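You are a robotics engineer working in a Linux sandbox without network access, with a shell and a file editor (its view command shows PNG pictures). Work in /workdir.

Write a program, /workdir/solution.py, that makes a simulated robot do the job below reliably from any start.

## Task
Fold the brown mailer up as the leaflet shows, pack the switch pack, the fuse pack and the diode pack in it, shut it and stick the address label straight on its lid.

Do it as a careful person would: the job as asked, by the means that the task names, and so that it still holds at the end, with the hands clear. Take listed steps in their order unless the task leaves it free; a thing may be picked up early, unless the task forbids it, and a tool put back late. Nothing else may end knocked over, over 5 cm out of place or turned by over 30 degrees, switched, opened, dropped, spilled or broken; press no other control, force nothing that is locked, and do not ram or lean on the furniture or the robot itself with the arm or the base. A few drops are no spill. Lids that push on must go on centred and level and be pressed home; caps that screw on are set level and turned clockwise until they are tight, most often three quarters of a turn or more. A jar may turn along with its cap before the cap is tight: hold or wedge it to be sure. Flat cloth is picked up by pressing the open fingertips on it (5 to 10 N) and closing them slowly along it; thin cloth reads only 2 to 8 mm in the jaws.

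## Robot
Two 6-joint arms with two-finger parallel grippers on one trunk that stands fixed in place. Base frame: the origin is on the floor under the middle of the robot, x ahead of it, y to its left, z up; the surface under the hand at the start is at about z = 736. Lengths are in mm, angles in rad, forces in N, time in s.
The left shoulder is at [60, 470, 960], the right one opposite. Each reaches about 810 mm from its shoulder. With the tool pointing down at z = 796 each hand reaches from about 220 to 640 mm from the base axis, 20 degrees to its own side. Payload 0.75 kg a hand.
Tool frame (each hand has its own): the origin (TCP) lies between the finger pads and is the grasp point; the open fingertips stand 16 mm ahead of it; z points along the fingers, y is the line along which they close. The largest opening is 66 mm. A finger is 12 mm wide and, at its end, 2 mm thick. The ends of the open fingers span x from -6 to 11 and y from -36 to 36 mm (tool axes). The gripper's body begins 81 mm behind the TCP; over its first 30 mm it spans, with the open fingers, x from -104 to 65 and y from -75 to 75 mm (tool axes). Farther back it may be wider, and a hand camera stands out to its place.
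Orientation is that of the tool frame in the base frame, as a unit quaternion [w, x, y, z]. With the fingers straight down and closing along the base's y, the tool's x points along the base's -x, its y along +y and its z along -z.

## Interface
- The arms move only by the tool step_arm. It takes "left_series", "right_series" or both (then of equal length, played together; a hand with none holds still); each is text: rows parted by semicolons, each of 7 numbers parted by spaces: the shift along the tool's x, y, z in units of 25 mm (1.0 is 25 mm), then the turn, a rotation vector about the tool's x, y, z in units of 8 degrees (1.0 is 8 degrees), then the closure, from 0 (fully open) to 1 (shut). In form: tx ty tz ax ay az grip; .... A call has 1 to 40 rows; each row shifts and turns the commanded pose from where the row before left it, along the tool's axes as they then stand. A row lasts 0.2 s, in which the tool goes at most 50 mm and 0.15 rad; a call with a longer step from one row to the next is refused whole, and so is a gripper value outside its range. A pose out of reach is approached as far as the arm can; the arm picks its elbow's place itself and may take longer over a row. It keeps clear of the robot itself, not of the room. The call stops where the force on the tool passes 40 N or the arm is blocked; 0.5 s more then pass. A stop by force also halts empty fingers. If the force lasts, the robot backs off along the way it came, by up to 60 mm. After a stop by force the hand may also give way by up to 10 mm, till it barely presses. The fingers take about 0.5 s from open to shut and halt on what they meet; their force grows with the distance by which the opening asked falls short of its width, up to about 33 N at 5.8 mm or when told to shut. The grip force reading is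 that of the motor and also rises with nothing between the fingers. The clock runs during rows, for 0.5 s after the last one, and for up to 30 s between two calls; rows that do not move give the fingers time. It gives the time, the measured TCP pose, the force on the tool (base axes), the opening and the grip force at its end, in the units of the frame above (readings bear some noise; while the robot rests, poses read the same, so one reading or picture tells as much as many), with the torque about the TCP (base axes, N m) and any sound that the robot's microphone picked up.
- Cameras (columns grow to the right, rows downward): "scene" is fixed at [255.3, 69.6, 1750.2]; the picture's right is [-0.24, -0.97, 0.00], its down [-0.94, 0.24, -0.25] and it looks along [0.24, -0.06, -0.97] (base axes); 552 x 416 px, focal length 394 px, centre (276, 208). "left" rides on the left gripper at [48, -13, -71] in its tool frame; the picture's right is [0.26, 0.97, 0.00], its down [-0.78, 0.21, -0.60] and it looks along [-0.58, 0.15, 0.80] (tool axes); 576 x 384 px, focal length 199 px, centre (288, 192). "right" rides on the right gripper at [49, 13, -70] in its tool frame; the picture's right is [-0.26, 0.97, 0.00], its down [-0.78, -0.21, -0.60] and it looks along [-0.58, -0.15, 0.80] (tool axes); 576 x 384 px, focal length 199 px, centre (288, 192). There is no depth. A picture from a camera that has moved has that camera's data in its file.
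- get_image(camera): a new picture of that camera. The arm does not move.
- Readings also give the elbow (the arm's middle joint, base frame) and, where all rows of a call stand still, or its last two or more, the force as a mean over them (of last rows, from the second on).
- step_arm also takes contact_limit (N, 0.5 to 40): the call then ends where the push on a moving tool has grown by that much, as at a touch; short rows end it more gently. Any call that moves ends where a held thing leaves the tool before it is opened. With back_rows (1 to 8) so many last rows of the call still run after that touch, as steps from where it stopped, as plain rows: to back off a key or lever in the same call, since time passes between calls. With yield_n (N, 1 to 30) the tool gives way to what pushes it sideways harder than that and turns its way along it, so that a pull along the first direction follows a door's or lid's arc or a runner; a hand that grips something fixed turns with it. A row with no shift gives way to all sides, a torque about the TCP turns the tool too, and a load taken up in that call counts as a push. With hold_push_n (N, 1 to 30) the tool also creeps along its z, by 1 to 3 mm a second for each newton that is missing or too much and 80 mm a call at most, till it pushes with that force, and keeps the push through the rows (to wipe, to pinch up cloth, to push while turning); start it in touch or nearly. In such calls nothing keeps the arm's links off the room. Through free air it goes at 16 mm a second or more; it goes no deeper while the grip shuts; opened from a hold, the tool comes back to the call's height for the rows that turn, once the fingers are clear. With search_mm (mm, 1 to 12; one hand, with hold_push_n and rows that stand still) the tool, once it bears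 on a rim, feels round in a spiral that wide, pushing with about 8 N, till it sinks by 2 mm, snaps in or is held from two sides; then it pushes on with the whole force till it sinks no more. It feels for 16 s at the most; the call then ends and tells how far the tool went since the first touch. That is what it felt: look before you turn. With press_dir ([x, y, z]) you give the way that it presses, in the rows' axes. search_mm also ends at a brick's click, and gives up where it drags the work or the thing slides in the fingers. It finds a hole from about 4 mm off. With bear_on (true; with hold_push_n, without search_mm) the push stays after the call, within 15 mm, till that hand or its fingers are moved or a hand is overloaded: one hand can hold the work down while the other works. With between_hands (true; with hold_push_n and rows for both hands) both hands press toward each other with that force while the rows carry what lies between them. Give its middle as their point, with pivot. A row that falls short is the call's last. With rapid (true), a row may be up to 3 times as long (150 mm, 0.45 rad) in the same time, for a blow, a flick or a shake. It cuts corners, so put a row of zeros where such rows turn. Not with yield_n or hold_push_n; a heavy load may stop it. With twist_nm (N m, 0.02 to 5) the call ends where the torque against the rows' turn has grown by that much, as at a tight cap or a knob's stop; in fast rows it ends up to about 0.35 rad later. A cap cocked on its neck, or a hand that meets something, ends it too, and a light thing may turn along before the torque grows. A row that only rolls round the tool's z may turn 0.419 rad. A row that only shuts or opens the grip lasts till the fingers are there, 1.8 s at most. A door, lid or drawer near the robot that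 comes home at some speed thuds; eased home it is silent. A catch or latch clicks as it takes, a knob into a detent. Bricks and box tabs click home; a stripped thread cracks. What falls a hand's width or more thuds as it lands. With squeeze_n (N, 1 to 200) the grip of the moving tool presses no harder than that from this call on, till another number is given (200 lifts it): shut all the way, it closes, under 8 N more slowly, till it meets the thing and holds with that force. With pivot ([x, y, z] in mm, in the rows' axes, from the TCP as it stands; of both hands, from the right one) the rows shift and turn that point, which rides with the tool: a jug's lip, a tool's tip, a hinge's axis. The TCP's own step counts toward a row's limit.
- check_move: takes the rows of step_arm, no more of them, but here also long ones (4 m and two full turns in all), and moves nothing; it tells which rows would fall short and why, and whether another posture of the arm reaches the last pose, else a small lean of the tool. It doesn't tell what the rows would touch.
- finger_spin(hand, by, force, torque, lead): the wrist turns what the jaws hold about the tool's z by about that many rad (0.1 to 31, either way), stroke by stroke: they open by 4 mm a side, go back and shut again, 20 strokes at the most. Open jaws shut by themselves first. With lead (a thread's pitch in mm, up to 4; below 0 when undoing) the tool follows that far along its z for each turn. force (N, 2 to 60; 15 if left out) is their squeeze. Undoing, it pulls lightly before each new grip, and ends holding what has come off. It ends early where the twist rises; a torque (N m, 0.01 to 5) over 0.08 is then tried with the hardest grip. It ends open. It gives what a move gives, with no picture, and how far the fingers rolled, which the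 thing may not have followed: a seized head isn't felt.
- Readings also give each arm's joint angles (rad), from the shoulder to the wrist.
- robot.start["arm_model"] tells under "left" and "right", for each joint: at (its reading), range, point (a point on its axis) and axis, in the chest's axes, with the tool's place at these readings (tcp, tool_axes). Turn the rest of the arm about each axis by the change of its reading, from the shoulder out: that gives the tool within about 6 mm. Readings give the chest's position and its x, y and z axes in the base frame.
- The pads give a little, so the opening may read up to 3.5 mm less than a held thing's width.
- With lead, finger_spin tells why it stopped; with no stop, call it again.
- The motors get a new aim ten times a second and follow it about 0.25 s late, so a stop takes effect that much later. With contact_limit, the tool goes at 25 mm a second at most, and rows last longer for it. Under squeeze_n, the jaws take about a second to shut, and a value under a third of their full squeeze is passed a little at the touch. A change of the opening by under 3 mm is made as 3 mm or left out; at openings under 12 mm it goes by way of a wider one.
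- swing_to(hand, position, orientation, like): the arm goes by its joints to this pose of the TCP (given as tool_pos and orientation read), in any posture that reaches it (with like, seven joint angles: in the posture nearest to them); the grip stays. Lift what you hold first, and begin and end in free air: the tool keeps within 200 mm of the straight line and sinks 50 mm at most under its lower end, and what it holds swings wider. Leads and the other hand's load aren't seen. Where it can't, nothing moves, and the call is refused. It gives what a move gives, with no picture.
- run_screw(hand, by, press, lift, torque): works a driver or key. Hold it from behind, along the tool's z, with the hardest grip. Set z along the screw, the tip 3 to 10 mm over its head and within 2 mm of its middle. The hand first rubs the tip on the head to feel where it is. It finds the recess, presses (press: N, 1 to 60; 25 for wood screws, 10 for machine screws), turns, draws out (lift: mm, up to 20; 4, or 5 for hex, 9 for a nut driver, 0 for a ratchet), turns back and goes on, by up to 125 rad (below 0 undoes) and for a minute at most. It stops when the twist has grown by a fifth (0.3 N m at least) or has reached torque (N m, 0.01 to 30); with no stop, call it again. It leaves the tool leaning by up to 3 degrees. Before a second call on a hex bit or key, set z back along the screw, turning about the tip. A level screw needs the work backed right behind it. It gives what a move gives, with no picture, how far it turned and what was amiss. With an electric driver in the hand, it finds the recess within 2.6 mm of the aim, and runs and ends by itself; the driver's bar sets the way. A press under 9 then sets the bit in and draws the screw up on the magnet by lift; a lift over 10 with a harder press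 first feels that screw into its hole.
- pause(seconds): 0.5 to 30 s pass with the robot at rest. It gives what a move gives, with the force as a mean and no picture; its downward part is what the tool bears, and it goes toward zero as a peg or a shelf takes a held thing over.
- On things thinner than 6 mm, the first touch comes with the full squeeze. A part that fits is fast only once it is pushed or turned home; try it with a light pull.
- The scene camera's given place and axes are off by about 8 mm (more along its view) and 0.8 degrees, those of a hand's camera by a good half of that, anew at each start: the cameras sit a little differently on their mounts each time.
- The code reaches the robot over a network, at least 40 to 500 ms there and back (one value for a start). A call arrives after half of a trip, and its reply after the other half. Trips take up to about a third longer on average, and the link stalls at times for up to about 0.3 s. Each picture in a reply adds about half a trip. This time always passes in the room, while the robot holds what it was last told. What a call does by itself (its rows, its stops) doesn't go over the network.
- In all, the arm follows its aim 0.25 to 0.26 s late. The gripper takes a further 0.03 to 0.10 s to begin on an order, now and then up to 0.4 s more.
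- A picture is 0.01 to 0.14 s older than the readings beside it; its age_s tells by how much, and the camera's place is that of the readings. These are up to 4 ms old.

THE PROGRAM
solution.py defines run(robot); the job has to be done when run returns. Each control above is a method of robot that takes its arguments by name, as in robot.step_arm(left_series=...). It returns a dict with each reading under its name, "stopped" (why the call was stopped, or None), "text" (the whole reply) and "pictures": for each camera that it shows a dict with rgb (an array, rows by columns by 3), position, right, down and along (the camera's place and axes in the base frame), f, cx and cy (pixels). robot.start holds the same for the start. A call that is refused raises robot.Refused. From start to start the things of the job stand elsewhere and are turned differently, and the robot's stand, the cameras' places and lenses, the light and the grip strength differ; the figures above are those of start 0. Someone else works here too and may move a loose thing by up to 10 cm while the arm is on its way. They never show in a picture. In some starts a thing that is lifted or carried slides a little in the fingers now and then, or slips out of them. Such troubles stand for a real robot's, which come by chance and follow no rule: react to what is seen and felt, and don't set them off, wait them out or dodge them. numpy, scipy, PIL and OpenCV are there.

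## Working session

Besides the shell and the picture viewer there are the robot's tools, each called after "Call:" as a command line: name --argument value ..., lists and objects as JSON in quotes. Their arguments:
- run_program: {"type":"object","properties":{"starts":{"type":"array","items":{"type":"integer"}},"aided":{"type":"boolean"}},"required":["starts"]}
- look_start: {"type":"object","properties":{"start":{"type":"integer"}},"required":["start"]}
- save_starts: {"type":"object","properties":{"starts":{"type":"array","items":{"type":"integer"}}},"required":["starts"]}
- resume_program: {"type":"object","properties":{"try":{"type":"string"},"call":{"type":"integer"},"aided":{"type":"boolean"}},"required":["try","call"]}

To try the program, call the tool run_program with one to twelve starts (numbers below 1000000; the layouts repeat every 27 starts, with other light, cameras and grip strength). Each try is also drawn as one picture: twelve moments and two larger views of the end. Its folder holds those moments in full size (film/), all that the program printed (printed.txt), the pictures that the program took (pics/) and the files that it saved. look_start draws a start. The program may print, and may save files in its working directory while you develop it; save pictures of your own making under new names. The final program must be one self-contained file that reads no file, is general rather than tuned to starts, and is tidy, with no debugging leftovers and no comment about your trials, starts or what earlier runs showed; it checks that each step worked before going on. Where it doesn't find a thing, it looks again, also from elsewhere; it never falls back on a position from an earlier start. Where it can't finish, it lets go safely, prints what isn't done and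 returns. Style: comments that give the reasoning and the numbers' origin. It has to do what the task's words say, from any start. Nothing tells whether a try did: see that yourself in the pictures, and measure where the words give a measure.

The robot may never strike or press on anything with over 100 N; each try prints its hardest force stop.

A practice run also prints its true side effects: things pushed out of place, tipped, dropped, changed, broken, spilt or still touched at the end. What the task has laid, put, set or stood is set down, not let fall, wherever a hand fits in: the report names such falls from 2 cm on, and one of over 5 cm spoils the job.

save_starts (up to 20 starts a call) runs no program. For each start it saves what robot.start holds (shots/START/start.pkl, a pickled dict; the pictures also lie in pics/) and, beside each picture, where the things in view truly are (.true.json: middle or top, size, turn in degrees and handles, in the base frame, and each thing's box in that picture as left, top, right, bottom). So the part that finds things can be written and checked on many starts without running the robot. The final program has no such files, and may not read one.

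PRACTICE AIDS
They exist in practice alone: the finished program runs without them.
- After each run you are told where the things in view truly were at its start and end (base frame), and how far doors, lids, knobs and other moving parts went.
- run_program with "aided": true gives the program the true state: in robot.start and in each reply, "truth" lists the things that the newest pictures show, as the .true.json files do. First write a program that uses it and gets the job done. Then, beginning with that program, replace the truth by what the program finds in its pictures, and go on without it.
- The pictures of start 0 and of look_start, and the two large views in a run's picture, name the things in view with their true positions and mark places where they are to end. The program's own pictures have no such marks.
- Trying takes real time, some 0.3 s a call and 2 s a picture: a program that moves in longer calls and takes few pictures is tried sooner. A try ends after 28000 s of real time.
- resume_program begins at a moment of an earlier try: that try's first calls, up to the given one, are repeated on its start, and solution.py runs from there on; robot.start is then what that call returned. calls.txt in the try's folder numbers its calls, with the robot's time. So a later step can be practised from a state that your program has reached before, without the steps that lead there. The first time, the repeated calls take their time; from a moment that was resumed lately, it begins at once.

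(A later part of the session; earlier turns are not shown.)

Call:
resume_program --try "145_start139" --call 749 --aided true

```text
start 139: the program crashed; ended at 1485 s after 44 calls; force stops 0; side effects: none; picture: runs/151_start139/film.png
truly, at the start (base frame, mm): brown mailer middle [489.0, -13.0, 748.0], turned -41.0 degrees; switch pack middle [248.0, 195.0, 754.0], turned 121.0 degrees; brown mailer inside top [492.0, -10.0, 749.0], turned -41.0 degrees; fuse pack middle [587.0, 286.0, 754.0], turned -130.0 degrees; diode pack middle [346.0, 277.0, 754.0], turned -25.0 degrees; address label middle [461.0, 338.0, 822.0], turned -44.0 degrees; brown mailer left front ear middle [358.0, -8.0, 748.0], turned to -0.0 degrees (shut 90.0, open 0.0); brown mailer left wall top middle [376.0, 85.0, 748.0], turned to -0.0 degrees (shut 90.0, open 0.0); brown mailer left inner wall middle [350.0, 107.0, 748.0], turned to -0.0 degrees (shut 90.0, open 0.0); brown mailer left outer wall middle [402.0, 62.0, 748.0], turned to -0.0 degrees (shut 90.0, open 0.0); label feeder middle [503.0, 381.0, 784.0], turned -44.0 degrees; brown mailer front wall middle [435.0, -76.0, 748.0], turned to 0.0 degrees (shut 90.0, open 0.0); brown mailer left back ear middle [465.0, 116.0, 748.0], turned to 0.0 degrees (shut 90.0, open 0.0); brown mailer left lid wing middle [524.0, 174.0, 748.0], turned to 0.0 degrees (shut 90.0, open 0.0); brown mailer back wall middle [544.0, 50.0, 748.0], turned to -0.0 degrees (shut 90.0, open 0.0); brown mailer right front ear middle [514.0, -141.0, 748.0], turned to -0.0 degrees (shut 90.0, open 0.0)
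truly, at the end (base frame, mm): brown mailer middle [472.0, 53.0, 748.0], turned -63.0 degrees; fuse pack middle [473.0, 49.0, 757.0], turned -154.0 degrees; diode pack middle [490.0, 19.0, 757.0], turned -155.0 degrees; address label middle [461.0, 338.0, 822.0], turned -44.0 degrees; brown mailer lid middle [481.0, 57.0, 840.0], turned to 53.3 degrees (shut 90.0, open 0.0); brown mailer tuck flap middle [421.0, 26.0, 863.0], turned to 48.3 degrees (shut 90.0, open 0.0); brown mailer left lid wing middle [436.0, 114.0, 821.0], turned to 91.6 degrees (shut 90.0, open 0.0); brown mailer left wall top middle [435.0, 124.0, 811.0], turned to 94.8 degrees (shut 90.0, open 0.0); brown mailer right lid wing middle [502.0, -14.0, 821.0], turned to 88.3 degrees (shut 90.0, open 0.0); brown mailer right wall top middle [509.0, -19.0, 811.0], turned to 87.6 degrees (shut 90.0, open 0.0); brown mailer left inner wall middle [437.0, 120.0, 780.0], turned to 84.5 degrees (shut 90.0, open 0.0); brown mailer left outer wall middle [434.0, 127.0, 780.0], turned to 89.6 degrees (shut 90.0, open 0.0); brown mailer back wall middle [517.0, 76.0, 780.0], turned to 91.2 degrees (shut 90.0, open 0.0); brown mailer front wall middle [427.0, 29.0, 779.0], turned to 91.0 degrees (shut 90.0, open 0.0); brown mailer right outer wall middle [511.0, -21.0, 780.0], turned to 89.6 degrees (shut 90.0, open 0.0); label feeder middle [503.0, 381.0, 784.0], turned -44.0 degrees
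truly, parts that move: brown mailer left front ear turns from 90 (shut) to 0 (open) degrees: -0 at the start, -0 to -0 on the way, -0 at the end; brown mailer left wall top turns from 90 (shut) to 0 (open) degrees: -0 at the start, -0 to 94.9 on the way, 94.8 at the end; brown mailer left inner wall turns from 90 (shut) to 0 (open) degrees: -0 at the start, -0 to 84.5 on the way, 84.5 at the end; brown mailer left outer wall turns from 90 (shut) to 0 (open) degrees: -0 at the start, -0 to 89.6 on the way, 89.6 at the end; brown mailer front wall turns from 90 (shut) to 0 (open) degrees: 0 at the start, 0 to 91.2 on the way, 91 at the end; brown mailer left back ear turns from 90 (shut) to 0 (open) degrees: 0 at the start, 0 to 0 on the way, 0 at the end; brown mailer left lid wing turns from 90 (shut) to 0 (open) degrees: 0 at the start, 0 to 91.6 on the way, 91.6 at the end; brown mailer back wall turns from 90 (shut) to 0 (open) degrees: -0 at the start, -0 to 91.2 on the way, 91.2 at the end
test
```

```bash
cd /workdir; W=600 ./j.sh 151; cd dev; python3 tr4.py 151_start139 772 815 | cut -c1-120 | sed 's/ r .* w0//'
```

```text
== 151_start139
788 1479s perform lid12 tuck44|lid15 tuck62|tuck88|lid27 tuck96|lid38 tuck102|lid54|lid58|lid61 tuck80|lid73 tuck57|lid84|tuck41|lid61 tuck48|lid53
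749 shut lid @753 > lid53 tuck48
793 1485s fold:2822 < fold:3014 < main:3050 < run:2981 Setback('it has not worked')
772 M1,-2,2/-1/0 l -25,-5,129 e5,50,69 f12,2,3 w43
773 M2,1,2/-2/0 l -25,-16,109 e5,38,49 f1,-1,6 w43 lid54
774 M3,5,2/-5/0 l -26,-19,98 e4,35,38 f0,-2,9 w43 lid58 tuck100
775 M3,5,2/-5/0 l -25,-20,97 e5,34,37 f-1,-1,2 w43 tuck102
776 M3,5,2/-5/0 l -24,-27,98 e6,27,38 f-8,-2,1 w44 lid61 tuck80
777 M3,5,2/-5/0 l -26,-38,85 e4,16,24 f1,1,4 w55 lid73 tuck57
778 M3,5,2/-5/0 l -28,-49,70 e2,6,10 f1,3,6 w66 lid84 tuck55
779 M3,5,2/-5/0 l -29,-49,66 e1,5,6 f9,4,12 w66 lid86 tuck41
780 M3,5,2/-5/0 l -29,-50,66 e1,5,6 f8,4,12 w66
781 M3,5,2/-5/0 l -29,-50,66 e1,5,6 f9,3,12 w66
782 M3,5,2/-5/0 l -29,-50,66 e1,5,6 f8,4,11 w66
783 M3,5,2/-5/0 l -29,-50,66 e1,5,6 f10,3,11 w66
784 M3,5,2/-5/0 l -29,-50,66 e1,5,5 f7,3,12 w66
785 M3,5,2/-5/0 l -29,-50,66 e1,5,5 f7,4,11 w66
786 M3,5,2/-5/0 l -29,-50,66 e1,5,5 f8,3,10 w66
787 M-21,-10,2/-4/0 l -54,-61,103 e6,2,-20 f12,1,-4 w66 lid61 tuck48
788 M-21,-10,2/-4/0 l -59,-64,127 e1,-1,4 f13,2,-4 w66 lid53
789 M-21,-10,2/-4/0 l -59,-64,127 e1,-1,4 f12,2,-4 w66 r 58,-68,158 e0,0,6 f0,12,-4 w66
790 M-21,-10,2/-4/0 l -45,-6,145 e-1,-1,-2 f-10,-3,2 w66 r 58,-68,158 e0,0,6 f0,11,-4 w66
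```

```bash
cd /workdir && python3 - <<'E'
exec(open('dev/ed.py').read())
sub('55',"insets = [min(40, 29 / cosd(tuck / 2))","insets = [min(36, 29 / cosd(tuck / 2))")
sub('55',"home = [key(71, 112, 48, 42, 40), key(77, 104, 66, 44, 38),","home = [key(71, 112, 48, 39, 36), key(77, 104, 66, 42, 36),")
sub('55',"wait=2.0), backed_off(home[-1], 60)]","wait=2.0), backed_off(home[-1], 30, 40)]")
sub('70','''it clears that from 107 degrees on."""
    lid, tuck = shape.angles['lid'], shape.angles['tuck']
    stages = [*np.linspace((lid, tuck), (lid, 120), 5), *np.linspace((lid, 120), (64, 120), 6)[1:]]''',
'''it clears that from 107 degrees on.
    Fingertips that stick to the card instead of sliding bend it by 10 degrees less than planned."""
    lid, tuck = shape.angles['lid'], shape.angles['tuck']
    stages = [*np.linspace((lid, tuck), (lid, 127), 5), *np.linspace((lid, 127), (64, 127), 6)[1:]]''')
sub('70',"def holding_top(shape):","def holding_top(shape, lid_angles=(30, 60, 80, 90)):")
sub('70',"[{'lid': a} for a in (30, 60, 80, 90)]","[{'lid': angle} for angle in lid_angles]")
sub('75',"holding_top(TRAY)","holding_top(TRAY, ())")
sub('70',"""np.arange(-150, -29, 15), (35, 45, 55), UPPER_ROLLS, follows=(0, -15))
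""","""np.arange(-150, -29, 15), (10, 20, 30, 40), UPPER_ROLLS, follows=(0, -20, -40))
    ways = some(ways, ways.axes[:, 1, 2] > -ways.axes[:, 2, 2])  # flat enough to get under the flap's edge
""")
E
N=8 ./go.sh x_t 145_start160/state_677;  N=12 ./go.sh x_job 148_start139/state_782 | head -8;  N=2 ./go.sh x_shut 145_start139/state_749 145_start160/state_677 145_start155/state_951; sed -n '1p;$p' runs/148_start139/calls.txt | cut -c1-100
```

```text
678 1389s engage R@[-59,3,19] az-30 el60 r315 f0 L@[82,-36,66] az-30 el32 r135 f0
690 1413s engage R@[58,3,19] az-150 el60 r45 f0 L@[82,10,66] az-30 el32 r135 f0
The mailer is packed, shut and labelled.
783 1504s engage R@[30,271,3] az-90 el30 r270 f0 L@[-82,10,66] az150 el43 r135 f0
795 1536s FOLD 782 open lid again @783 > 
796 1543s engage L@[30,250,2] az115 el0 r90 f0 R@[82,-15,66] az-30 el43 r135 f0
808 1581s FOLD 795 crease tuck flap @796 > 
809 1590s engage L@[-30,214,0] az110 el0 r270 f0 R@[82,-15,66] az-30 el54 r135 f0
822 1620s FOLD 808 shut lid @809 > 
832 1641s drag (500.0,20.0)/-130.0
750 1440s engage L@[-30,214,0] az120 el0 r270 f0 R@[82,-15,66] az-30 el43 r135 f0
763 1472s FOLD 749 shut lid @750 > 
1 0.8 s swing_to
885 1697.0 s get_image
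```

```bash
cd /workdir && cat > dev/x_shut.py <<'E'
def main(robot):
    b=begin(robot,Job); b.centred=SPY.n>700 and '160' not in os.getcwd()
    if '160' in os.getcwd():
        for _ in range(3):
            if not b.centred: b.centre_packs()
        return
    if SPY.n==749: fine('perform',3)
    global TRIES
    TRIES=3
    Job.lay_label=lambda b:(SPY.pause(seconds=30),b.park(),b.look(),log(SPY.tstr()),1/0)
    b.work()
E
N=3 ./go.sh x_shut 145_start160/state_677 145_start139/state_749 148_start139/state_782 145_start155/state_951
```

```text
677 1382s DELIVER 677 centre seen[-32, 4]/-90 [-51,4,12]/89/0 seen[-1, 4]/-90 [-2,-1,12]/-85/0 seen[39, 4]/-90 [40,7,12]/-89/0
```

Call:
resume_program --try "145_start139" --call 749 --aided true

```text
start 139: the program crashed; ended at 1525 s after 48 calls; force stops 0; side effects: none; picture: runs/152_start139/film.png
truly, at the start (base frame, mm): brown mailer middle [489.0, -13.0, 748.0], turned -41.0 degrees; switch pack middle [248.0, 195.0, 754.0], turned 121.0 degrees; brown mailer inside top [492.0, -10.0, 749.0], turned -41.0 degrees; fuse pack middle [587.0, 286.0, 754.0], turned -130.0 degrees; diode pack middle [346.0, 277.0, 754.0], turned -25.0 degrees; address label middle [461.0, 338.0, 822.0], turned -44.0 degrees; brown mailer left front ear middle [358.0, -8.0, 748.0], turned to -0.0 degrees (shut 90.0, open 0.0); brown mailer left wall top middle [376.0, 85.0, 748.0], turned to -0.0 degrees (shut 90.0, open 0.0); brown mailer left inner wall middle [350.0, 107.0, 748.0], turned to -0.0 degrees (shut 90.0, open 0.0); brown mailer left outer wall middle [402.0, 62.0, 748.0], turned to -0.0 degrees (shut 90.0, open 0.0); label feeder middle [503.0, 381.0, 784.0], turned -44.0 degrees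; brown mailer front wall middle [435.0, -76.0, 748.0], turned to 0.0 degrees (shut 90.0, open 0.0); brown mailer left back ear middle [465.0, 116.0, 748.0], turned to 0.0 degrees (shut 90.0, open 0.0); brown mailer left lid wing middle [524.0, 174.0, 748.0], turned to 0.0 degrees (shut 90.0, open 0.0); brown mailer back wall middle [544.0, 50.0, 748.0], turned to -0.0 degrees (shut 90.0, open 0.0); brown mailer right front ear middle [514.0, -141.0, 748.0], turned to -0.0 degrees (shut 90.0, open 0.0)
truly, at the end (base frame, mm): brown mailer middle [485.0, 42.0, 748.0], turned -59.0 degrees; address label middle [461.0, 338.0, 822.0], turned -44.0 degrees; label feeder middle [503.0, 381.0, 784.0], turned -44.0 degrees; brown mailer left wall top middle [444.0, 111.0, 811.0], turned to 94.9 degrees (shut 90.0, open 0.0); brown mailer left outer wall middle [442.0, 114.0, 780.0], turned to 89.6 degrees (shut 90.0, open 0.0)
truly, parts that move: brown mailer left front ear turns from 90 (shut) to 0 (open) degrees: -0 at the start, -0 to 89.4 on the way, 89.4 at the end; brown mailer left wall top turns from 90 (shut) to 0 (open) degrees: -0 at the start, -0 to 94.9 on the way, 94.9 at the end; brown mailer left inner wall turns from 90 (shut) to 0 (open) degrees: -0 at the start, -0 to 84.5 on the way, 84.5 at the end; brown mailer left outer wall turns from 90 (shut) to 0 (open) degrees: -0 at the start, -0 to 89.6 on the way, 89.6 at the end; brown mailer front wall turns from 90 (shut) to 0 (open) degrees: 0 at the start, 0 to 89.5 on the way, 89.2 at the end; brown mailer left back ear turns from 90 (shut) to 0 (open) degrees: 0 at the start, 0 to 0 on the way, 0 at the end; brown mailer left lid wing turns from 90 (shut) to 0 (open) degrees: 0 at the start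, 0 to 91.6 on the way, 91.6 at the end; brown mailer back wall turns from 90 (shut) to 0 (open) degrees: -0 at the start, -0 to 91.2 on the way, 91.2 at the end
test
```

Call:
resume_program --try "145_start160" --call 677 --aided true

```text
start 160: the program crashed; ended at 1434 s after 34 calls; force stops 0; side effects: none; picture: runs/153_start160/film.png
truly, at the start (base frame, mm): brown mailer middle [262.0, -189.0, 740.0], turned -125.0 degrees; switch pack middle [292.0, 118.0, 746.0], turned 124.0 degrees; brown mailer inside top [265.0, -191.0, 741.0], turned -125.0 degrees; fuse pack middle [269.0, 33.0, 746.0], turned -149.0 degrees; diode pack middle [483.0, -74.0, 746.0], turned 64.0 degrees; address label middle [424.0, 85.0, 814.0], turned -111.0 degrees; label feeder middle [480.0, 63.0, 776.0], turned -111.0 degrees; brown mailer left inner wall middle [367.0, -39.0, 740.0], turned to -0.0 degrees (shut 90.0, open 0.0); brown mailer back wall middle [330.0, -237.0, 740.0], turned to -0.0 degrees (shut 90.0, open 0.0); brown mailer left back ear middle [387.0, -152.0, 740.0], turned to 0.0 degrees (shut 90.0, open 0.0); brown mailer lid middle [396.0, -284.0, 740.0], turned to -0.0 degrees (shut 90.0, open 0.0); brown mailer left lid wing middle [451.0, -206.0, 740.0], turned to 0.0 degrees (shut 90.0, open 0.0); brown mailer left wall top middle [348.0, -66.0, 740.0], turned to -0.0 degrees (shut 90.0, open 0.0); brown mailer left front ear middle [254.0, -58.0, 740.0], turned to -0.0 degrees (shut 90.0, open 0.0); brown mailer left outer wall middle [328.0, -95.0, 740.0], turned to -0.0 degrees (shut 90.0, open 0.0); brown mailer right back ear middle [270.0, -320.0, 740.0], turned to 0.0 degrees (shut 90.0, open 0.0)
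truly, at the end (base frame, mm): brown mailer middle [350.0, -200.0, 740.0], turned 117.0 degrees; switch pack middle [358.0, -241.0, 749.0], turned -159.0 degrees; brown mailer inside top [346.0, -202.0, 741.0], turned 117.0 degrees; fuse pack middle [351.0, -203.0, 749.0], turned -154.0 degrees; diode pack middle [328.0, -167.0, 749.0], turned -158.0 degrees; address label middle [424.0, 85.0, 814.0], turned -111.0 degrees; brown mailer right wall top middle [314.0, -128.0, 803.0], turned to 92.5 degrees (shut 90.0, open 0.0); brown mailer tuck flap middle [302.0, -224.0, 930.0], turned to 0.0 degrees (shut 90.0, open 0.0); brown mailer right lid wing middle [260.0, -139.0, 853.0], turned to 0.2 degrees (shut 90.0, open 0.0); brown mailer lid middle [303.0, -224.0, 853.0], turned to -0.0 degrees (shut 90.0, open 0.0); brown mailer front wall middle [396.0, -177.0, 771.0], turned to 89.4 degrees (shut 90.0, open 0.0); brown mailer right outer wall middle [312.0, -125.0, 771.0], turned to 89.6 degrees (shut 90.0, open 0.0); brown mailer left wall top middle [386.0, -272.0, 803.0], turned to 89.3 degrees (shut 90.0, open 0.0); brown mailer back wall middle [303.0, -223.0, 771.0], turned to 89.4 degrees (shut 90.0, open 0.0); brown mailer left lid wing middle [345.0, -309.0, 853.0], turned to -0.1 degrees (shut 90.0, open 0.0); brown mailer left inner wall middle [384.0, -268.0, 772.0], turned to 90.1 degrees (shut 90.0, open 0.0)
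truly, parts that move: brown mailer left inner wall turns from 90 (shut) to 0 (open) degrees: -0 at the start, -0 to 90.1 on the way, 90.1 at the end; brown mailer back wall turns from 90 (shut) to 0 (open) degrees: -0 at the start, -0 to 89.4 on the way, 89.4 at the end; brown mailer left back ear turns from 90 (shut) to 0 (open) degrees: 0 at the start, 0 to 89.4 on the way, 89.4 at the end; brown mailer lid turns from 90 (shut) to 0 (open) degrees: -0 at the start, -0 to -0 on the way, -0 at the end; brown mailer left lid wing turns from 90 (shut) to 0 (open) degrees: 0 at the start, -0.1 to 0 on the way, -0.1 at the end; brown mailer left wall top turns from 90 (shut) to 0 (open) degrees: -0 at the start, -0 to 89.3 on the way, 89.3 at the end; brown mailer left front ear turns from 90 (shut) to 0 (open) degrees: -0 at the start, -0 to 89.4 on the way, 89.4 at the end; brown mailer left outer wall turns from 90 (shut) to 0 (open) degrees: -0 at the start, -0 to 89.6 on the way, 89.6 at the end
test
```

Call:
resume_program --try "148_start139" --call 782 --aided true

```text
start 139: the program crashed; ended at 1671 s after 74 calls; force stops 0; side effects: none; picture: runs/154_start139/film.png
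truly, at the start (base frame, mm): brown mailer middle [489.0, -13.0, 748.0], turned -41.0 degrees; switch pack middle [248.0, 195.0, 754.0], turned 121.0 degrees; brown mailer inside top [492.0, -10.0, 749.0], turned -41.0 degrees; fuse pack middle [587.0, 286.0, 754.0], turned -130.0 degrees; diode pack middle [346.0, 277.0, 754.0], turned -25.0 degrees; address label middle [461.0, 338.0, 822.0], turned -44.0 degrees; brown mailer left front ear middle [358.0, -8.0, 748.0], turned to -0.0 degrees (shut 90.0, open 0.0); brown mailer left wall top middle [376.0, 85.0, 748.0], turned to -0.0 degrees (shut 90.0, open 0.0); brown mailer left inner wall middle [350.0, 107.0, 748.0], turned to -0.0 degrees (shut 90.0, open 0.0); brown mailer left outer wall middle [402.0, 62.0, 748.0], turned to -0.0 degrees (shut 90.0, open 0.0); label feeder middle [503.0, 381.0, 784.0], turned -44.0 degrees; brown mailer front wall middle [435.0, -76.0, 748.0], turned to 0.0 degrees (shut 90.0, open 0.0); brown mailer left back ear middle [465.0, 116.0, 748.0], turned to 0.0 degrees (shut 90.0, open 0.0); brown mailer left lid wing middle [524.0, 174.0, 748.0], turned to 0.0 degrees (shut 90.0, open 0.0); brown mailer back wall middle [544.0, 50.0, 748.0], turned to -0.0 degrees (shut 90.0, open 0.0); brown mailer right front ear middle [514.0, -141.0, 748.0], turned to -0.0 degrees (shut 90.0, open 0.0)
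truly, at the end (base frame, mm): brown mailer middle [465.0, 58.0, 748.0], turned -63.0 degrees; address label middle [461.0, 338.0, 822.0], turned -44.0 degrees; label feeder middle [503.0, 381.0, 784.0], turned -44.0 degrees; brown mailer left wall top middle [428.0, 130.0, 811.0], turned to 94.9 degrees (shut 90.0, open 0.0); brown mailer left outer wall middle [427.0, 133.0, 780.0], turned to 89.6 degrees (shut 90.0, open 0.0); brown mailer left inner wall middle [430.0, 126.0, 780.0], turned to 84.5 degrees (shut 90.0, open 0.0); brown mailer left lid wing middle [434.0, 122.0, 786.0], turned to 91.5 degrees (shut 90.0, open 0.0)
truly, parts that move: brown mailer left front ear turns from 90 (shut) to 0 (open) degrees: -0 at the start, -0 to 89.5 on the way, 89.5 at the end; brown mailer left wall top turns from 90 (shut) to 0 (open) degrees: -0 at the start, -0 to 94.9 on the way, 94.9 at the end; brown mailer left inner wall turns from 90 (shut) to 0 (open) degrees: -0 at the start, -0 to 84.5 on the way, 84.5 at the end; brown mailer left outer wall turns from 90 (shut) to 0 (open) degrees: -0 at the start, -0 to 89.6 on the way, 89.6 at the end; brown mailer front wall turns from 90 (shut) to 0 (open) degrees: 0 at the start, 0 to 90.9 on the way, 89.2 at the end; brown mailer left back ear turns from 90 (shut) to 0 (open) degrees: 0 at the start, 0 to 89.5 on the way, 89.5 at the end; brown mailer left lid wing turns from 90 (shut) to 0 (open) degrees: 0 at the start, 0 to 91.6 on the way, 91.5 at the end; brown mailer back wall turns from 90 (shut) to 0 (open) degrees: -0 at the start, -0 to 91.2 on the way, 91.2 at the end
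test
```

```bash
cd /workdir; for r in 152 153 154; do W=300 ./j.sh $r; done
```

```text
== 152_start139
789 1480s perform Rt95 Ri84|lid8|lid11 tuck45|tuck62|lid14 tuck93|lid24 tuck103|lid34 tuck108|lid50 tuck114|lid56 tuck118|lid61|lid64 tuck106|lid73 tuck103|lid83 tuck96|lid92 tuck88
749 shut lid @753 > lid91 tuck88 Rt95 Ri84
797 1525s M[485, 42, 748]/-59/0 F89 B91 lid91 tuck88 RBe90 RFe89 Ro90 Rt95 Ri84 Rw89 LBe89 LFe89 Lo90 Lt95 Li84 Lw92
797 1525s <lambda>:3054 < work:2838 < main:3055 < run:2983 ZeroDivisionError('division by zero')
== 153_start160
677 centre seen[-51, 2]/90 [-51,4,12]/89/0 @687
703 centre seen[-40, 12]/85 [-38,13,12]/84/0 seen[-2, 0]/88 [-1,2,12]/89/0 seen[40, 5]/84 [41,6,12]/85/0
== 154_start139
782 open lid again @786 > lid-5
805 crease tuck flap @810 > tuck79
827 shut lid @831 > lid91 tuck88
856 1670s M[465, 58, 748]/-63/0 F89 B91 lid91 tuck88 RBe89 RFe90 Ro90 Rt95 Ri84 Rw89 LBe90 LFe90 Lo90 Lt95 Li84 Lw92
856 1670s <lambda>:3054 < work:2838 < main:3055 < run:2983 ZeroDivisionError('division by zero')
```

```bash
cd /workdir && python3 - <<'E'
exec(open('dev/ed.py').read())
sub('70',"(lid, 127), 5), *np.linspace((lid, 127), (64, 127), 6)","(lid, 130), 5), *np.linspace((lid, 130), (64, 130), 6)")
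sub('70','''The tuck flap is only started, so that it keeps its spring and holds the lid shut.  The rest is done
    against the lid's unbroken hinge.  After a failed try that cannot be relied on, so the flap is then creased in full."""''',
'''The tuck flap is only started, which needs no second hand; the rest is done against the lid's unbroken hinge.
    After a failed try that cannot be relied on, so the flap is then creased in full."""''')
E
cd dev; python3 - <<'E'
import sys; sys.path[:0]=['/workdir']; sys.argv[1:]=[]
from pk import *
E=entries('145_start142')
for n in range(623,641):
    e=E[n]
    if e['call']=='get_image': continue
    T={x['name']:x for x in e.get('truth') or []}
    print(n,e['call'][:5],I(tip(e,'right')),'f',I(e['right_wrist_force']),'w%.0f'%e['right_gripper_width'],'q',np.round(e['right_joint angles'],2),I(T['address label']['centre']) if 'address label' in T else '', 'L',I(tip(e,'left')),I(e['left_wrist_force']))
print(E[623]['mailer'][0][:3,3],yaw_of(E[623]['mailer'][0]))
E
ls ../runs/145_start142/film
```

```text
624 step_ 594,-95,846 f 10,12,-8 w22 q [ 0.88  0.89  0.    1.37 -1.83  0.83 -1.2 ] 576,47,810 L 329,471,1013 10,-2,1
625 step_ 524,-6,830 f 7,9,-10 w22 q [ 0.93  0.87  0.    1.59 -2.63  0.73 -1.98] 576,47,810 L 329,471,1013 11,-1,2
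626 step_ 523,-5,829 f 8,9,-10 w22 q [ 0.93  0.87  0.    1.59 -2.63  0.73 -1.98] 576,47,810 L 329,471,1013 10,-1,2
627 step_ 521,-6,827 f 8,11,-8 w22 q [ 0.93  0.87  0.    1.6  -2.63  0.73 -1.98] 576,47,810 L 329,471,1013 10,-1,1
628 step_ 552,11,812 f -8,-11,6 w22 q [ 0.9   0.98  0.    1.41 -2.61  0.65 -2.03] 576,47,810 L 329,471,1013 10,-1,2
629 step_ 552,11,811 f 4,4,-6 w22 q [ 0.9   0.98  0.    1.41 -2.61  0.65 -2.03] 576,47,810 L 329,471,1013 10,0,1
630 step_ 551,12,813 f 8,13,-9 w22 q [ 0.9   0.98  0.    1.41 -2.63  0.66 -2.  ] 576,47,810 L 329,471,1013 10,0,0
631 step_ 565,20,808 f -9,-11,7 w22 q [ 0.89  1.03  0.    1.31 -2.61  0.61 -2.04] 576,47,810 L 329,471,1013 11,-1,1
632 step_ 567,19,808 f -10,-11,6 w0 q [ 0.89  1.03  0.    1.31 -2.6   0.62 -2.05] 574,47,809 L 328,471,1013 10,-1,1
633 step_ 561,19,805 f -1,-1,1 w0 q [ 0.9   1.02  0.    1.33 -2.6   0.62 -2.05] 569,46,806 L 328,471,1013 3,-1,2
634 swing 561,19,805 f -5,-5,2 w0 q [ 0.9   1.02  0.    1.33 -2.6   0.62 -2.05] 569,46,806 L 329,470,1013 0,0,4
635 swing 561,18,800 f 0,1,3 w0 q [ 0.9   1.03  0.    1.33 -2.6   0.62 -2.05] 567,46,803 L 329,470,1013 0,0,4
636 step_ 609,-65,803 f -8,-6,3 w0 q [ 0.8   1.    0.    1.39 -2.42  0.68 -1.89] 626,-41,809 L 327,472,1013 2,0,2
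637 swing 609,-65,803 f -8,-7,4 w0 q [ 0.8   1.    0.    1.39 -2.42  0.68 -1.89] 625,-39,809 L 327,472,1013 0,0,4
638 swing 608,-65,799 f 1,1,4 w0 q [ 0.8   1.    0.    1.39 -2.41  0.68 -1.89] 624,-41,807 L 327,472,1013 0,0,4
639 step_ 608,-65,799 f 2,3,3 w0 q [ 0.8   1.    0.    1.39 -2.41  0.68 -1.89] 624,-41,807 L 326,472,1056 4,-1,-6
640 step_ 590,-72,831 f 11,9,-10 w0 q [ 0.82  0.88  0.    1.52 -2.4   0.7  -1.89] 603,-44,827 L 326,472,1056 2,-2,-6
[428.98253782 171.60872032 734.06672646] -49.924909305905665
00_0s.png
01_229s.png
02_465s.png
03_698s.png
04_832s.png
05_962s.png
06_1162s.png
07_1222s.png
08_1285s.png
09_1358s.png
10_1423s.png
11_1498s.png
```

```bash
cd /workdir/dev; python3 - <<'E'
import sys; sys.path[:0]=['/workdir']; sys.argv[1:]=[]
from pk import *
E=entries('145_start142')
for n in (633,636): print(E[n]['stopped']); print([l[:200] for l in E[n]['text'].split('\n') if not l.startswith(('left_','chest','right_j','right_e','right_o','time','stopped'))])
E
cd ..; sed -n '/^class Rig/,$p' src/35_arms.py
```

```text
stopped in row 3 (right hand): the force on the tool passed its limit at 40 N (the readings are from after the stop); the commanded pose is now the measured one
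['right_tool_pos: [533.4, 28.2, 808.1]', 'right_wrist_force: [-1.3, -1.0, 0.7]', 'right_ft_torque: [-0.08, 0.28, 0.01]', 'right_gripper_width: 0.0', 'right_grip_force: 31.0', "left joints allow a turn about the tool's z of: [2.967, -2.967]", "right joints allow a turn about the tool's z of: [5.061, -0.873]", 'stops so far: 1, the hardest at 40 N']
stopped in row 6 (right hand): the force on the tool passed its limit at 40 N (the readings are from after the stop); the commanded pose is now the measured one
['right_tool_pos: [582.9, -50.8, 807.5]', 'right_wrist_force: [-8.2, -6.0, 2.7]', 'right_ft_torque: [0.13, -0.27, -0.26]', 'right_gripper_width: 0.0', 'right_grip_force: 30.8', "left joints allow a turn about the tool's z of: [2.967, -2.967]", "right joints allow a turn about the tool's z of: [4.887, -1.047]", 'stops so far: 2, the hardest at 40 N']
class Rig:
    """The robot's two arms and three cameras."""

    def __init__(self, robot):
        self.robot = robot
        self.left, self.right = self.arms = [Arm(name, robot.start) for name in SHOULDER]
        self.scene_pose = camera_pose(robot.start['pictures']['scene'])
        self.table_colours = {}
        self.table_z = 736.0  # from the robot's description; calibration replaces it
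        self.clicks, self.squeeze = 0, FULL_SQUEEZE
        self.resynchronise()

    def other(self, arm):
        return self.right if arm is self.left else self.left

    def take(self, reply):
        for arm in self.arms:
            arm.reply = reply
        self.clicks += 'click' in reply.get('heard', '')

    def move(self, *paths):
        """Play the paths of one or both arms together."""
        paths = [path for path in paths if path.rows]
        if not paths:
            return
        for path in paths:
            joints, gaps, _ = map(np.array, zip(*path.rows))
            tools = path.arm.tool(joints)
            if (apply(tools, TIP)[:, 2] - abs(tools[:, 2, 1]) * gaps / 2).min() < self.table_z - 6:
                raise Setback('a move would have led into the table')
        # The last row is given twice, so that the arm is at rest when it is read.
        count, rows = max(len(path.rows) for path in paths) + 1, {path.arm: path.rows for path in paths}
        self.play([[(arm.command(rows[arm][:k + 1][-1]) if arm in rows else arm.sent, arm.gap) for arm in self.arms]
                   for k in range(count)])
        for arm in self.arms:
            # The pads give, so the opening may read 3.5 mm less than the load's width.
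            if arm.load and arm.reading('gripper_width') < arm.load.width - 5:
                name, arm.load, self.squeeze = arm.load.name, None, FULL_SQUEEZE
                raise Setback(f'the {name} is not in the hand')

    def play(self, commands):
        """Send commands, each a pose and an opening for either arm, as rows that are short enough."""
        while commands:
            series, sources = ([], []), []
            while commands and len(sources) < CALL_ROWS:
                sources.append(commands)
                steps = np.array([twist_of(inverse(arm.sent) @ pose) for arm, (pose, _) in zip(self.arms, commands[0])])
                parts = int(max(norm(steps[:, :3]).max() / ROW_TURN, norm(steps[:, 3:]).max() / ROW_SHIFT)) + 1
                for arm, step, (_, gap), rows in zip(self.arms, steps / parts, commands[0], series):
                    numbers = (*step[3:] / 25, *np.degrees(step[:3]) / 8, np.clip(1 - gap / OPEN, 0, 1))
                    rows.append(' '.join(f'{number:.6f}' for number in numbers))
                    arm.sent = arm.sent @ nudge(step)
                commands = commands[1:] if parts == 1 else commands
            reply = self.robot.step_arm(left_series=';'.join(series[0]), right_series=';'.join(series[1]),
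                                        squeeze_n=self.squeeze)
            self.take(reply)
            if reply['stopped'] or 'out of reach' in reply['text']:
                self.resynchronise()
                # Card that brushes both fingers counts as a thing held and lost; the move can go on from there.
                brushed = re.search(r'row (\d+).*held thing left', reply['stopped'] or '')
                if not brushed:
                    for arm in self.arms:
                        arm.restart()
                    raise Setback(f"a move was cut short ({str(reply['stopped'] or 'out of reach')[:60]})")
                commands = sources[:int(brushed[1])][-1]

    def resynchronise(self):
        """Rows are relative, so the commanded pose has to be known.  A swing to where the tool is sets it."""
        for arm in self.arms:
            arm.sent = arm.reported()
            try:
                self.take(self.robot.swing_to(
                    hand=arm.name, position=arm.sent[:3, 3].tolist(), like=arm.reading('joint angles').tolist(),
                    orientation=np.roll(Rotation.from_matrix(arm.sent[:3, :3]).as_quat(), 1).tolist()))
            except self.robot.Refused:
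                pass

    def pause(self, seconds):
        self.take(self.robot.pause(seconds=seconds))

    def settle(self, *arms, within=0.8):
        """In free air: correct what friction has left of the last move."""
        # An error is put down partly to a bias and partly to the friction, of which a short jerk meets less.
        trims = {arm: (arm.trim.copy(), -0.15 * arm.friction) for arm in arms}
        for to_bias, to_friction in [(0.5, 0)] + 5 * [(0.3, 0.3)]:
            paths = []
            for arm, (bias, friction) in trims.items():
                goal, now = arm.q, arm.joints()
                if norm(apply(arm.tool(now), TIP) - apply(arm.tool(goal), TIP)) > within:
                    # Joints within a count of their encoders are left alone.  About half of an error is chance.
                    off = (goal - now) * (abs(goal - now) > [0.0012, 0.0012, 0.0015, 0.004, 0.003, 0.01])
                    bias += to_bias * off
                    friction += to_friction * off * arm.sense
                    arm.trim = np.where(off, np.clip(bias + friction * np.sign(off), -0.02, 0.02), arm.trim)
                    arm.q = goal - off
                    paths.append(Path(arm).through([goal]))
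            if not paths:
                return
            self.move(*paths)

    def view(self, arm=None):
        """A new picture from an arm's camera, or from the scene camera."""
        name = arm.name if arm else 'scene'
        picture = self.robot.get_image(camera=name)['pictures'][name]
        if name not in self.table_colours:
            self.table_colours[name] = table_colour(picture)
        return View(picture, arm.tool() @ arm.mount if arm else self.scene_pose, self.table_colours[name])
```

```bash
cd /workdir
N=12 ./go.sh x_job 5
```

```text
350 958s FOLD 332 R wing t @338 > 
351 967s engage L@[-112,175,0] az170 el0 r90 f40 R@[28,-94,2] az-90 el0 r270 f0
363 1002s FOLD 350 L wing @351 > 
368 1021s tow R@[-28,-94,2] az-78 el0 r270 f0(460.0,-80.0)/-130.0
369 1024s engage R@[30,250,2] az78 el0 r90 f0
380 1051s FOLD 363 crease tuck flap t @369 > 
381 1056s engage R@[30,214,0] az70 el0 r90 f0 L@[-82,-36,66] az-150 el54 r225 f0
394 1087s FOLD 380 shut lid @381 > 
414 1152s DELIVER 394 label pick400l L@[-8,-12,66] az-120 el13 r270 f0 R@[40,16,66] az90 el68 r180 f0 seen[18, 2]/0 [-253,-59,75]/52/0
415 1158s engage R@[18,2,66] az-0 el80 r225 f0
424 1188s DELIVER 414 dab @415
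425 1194s DONE 65s real
```

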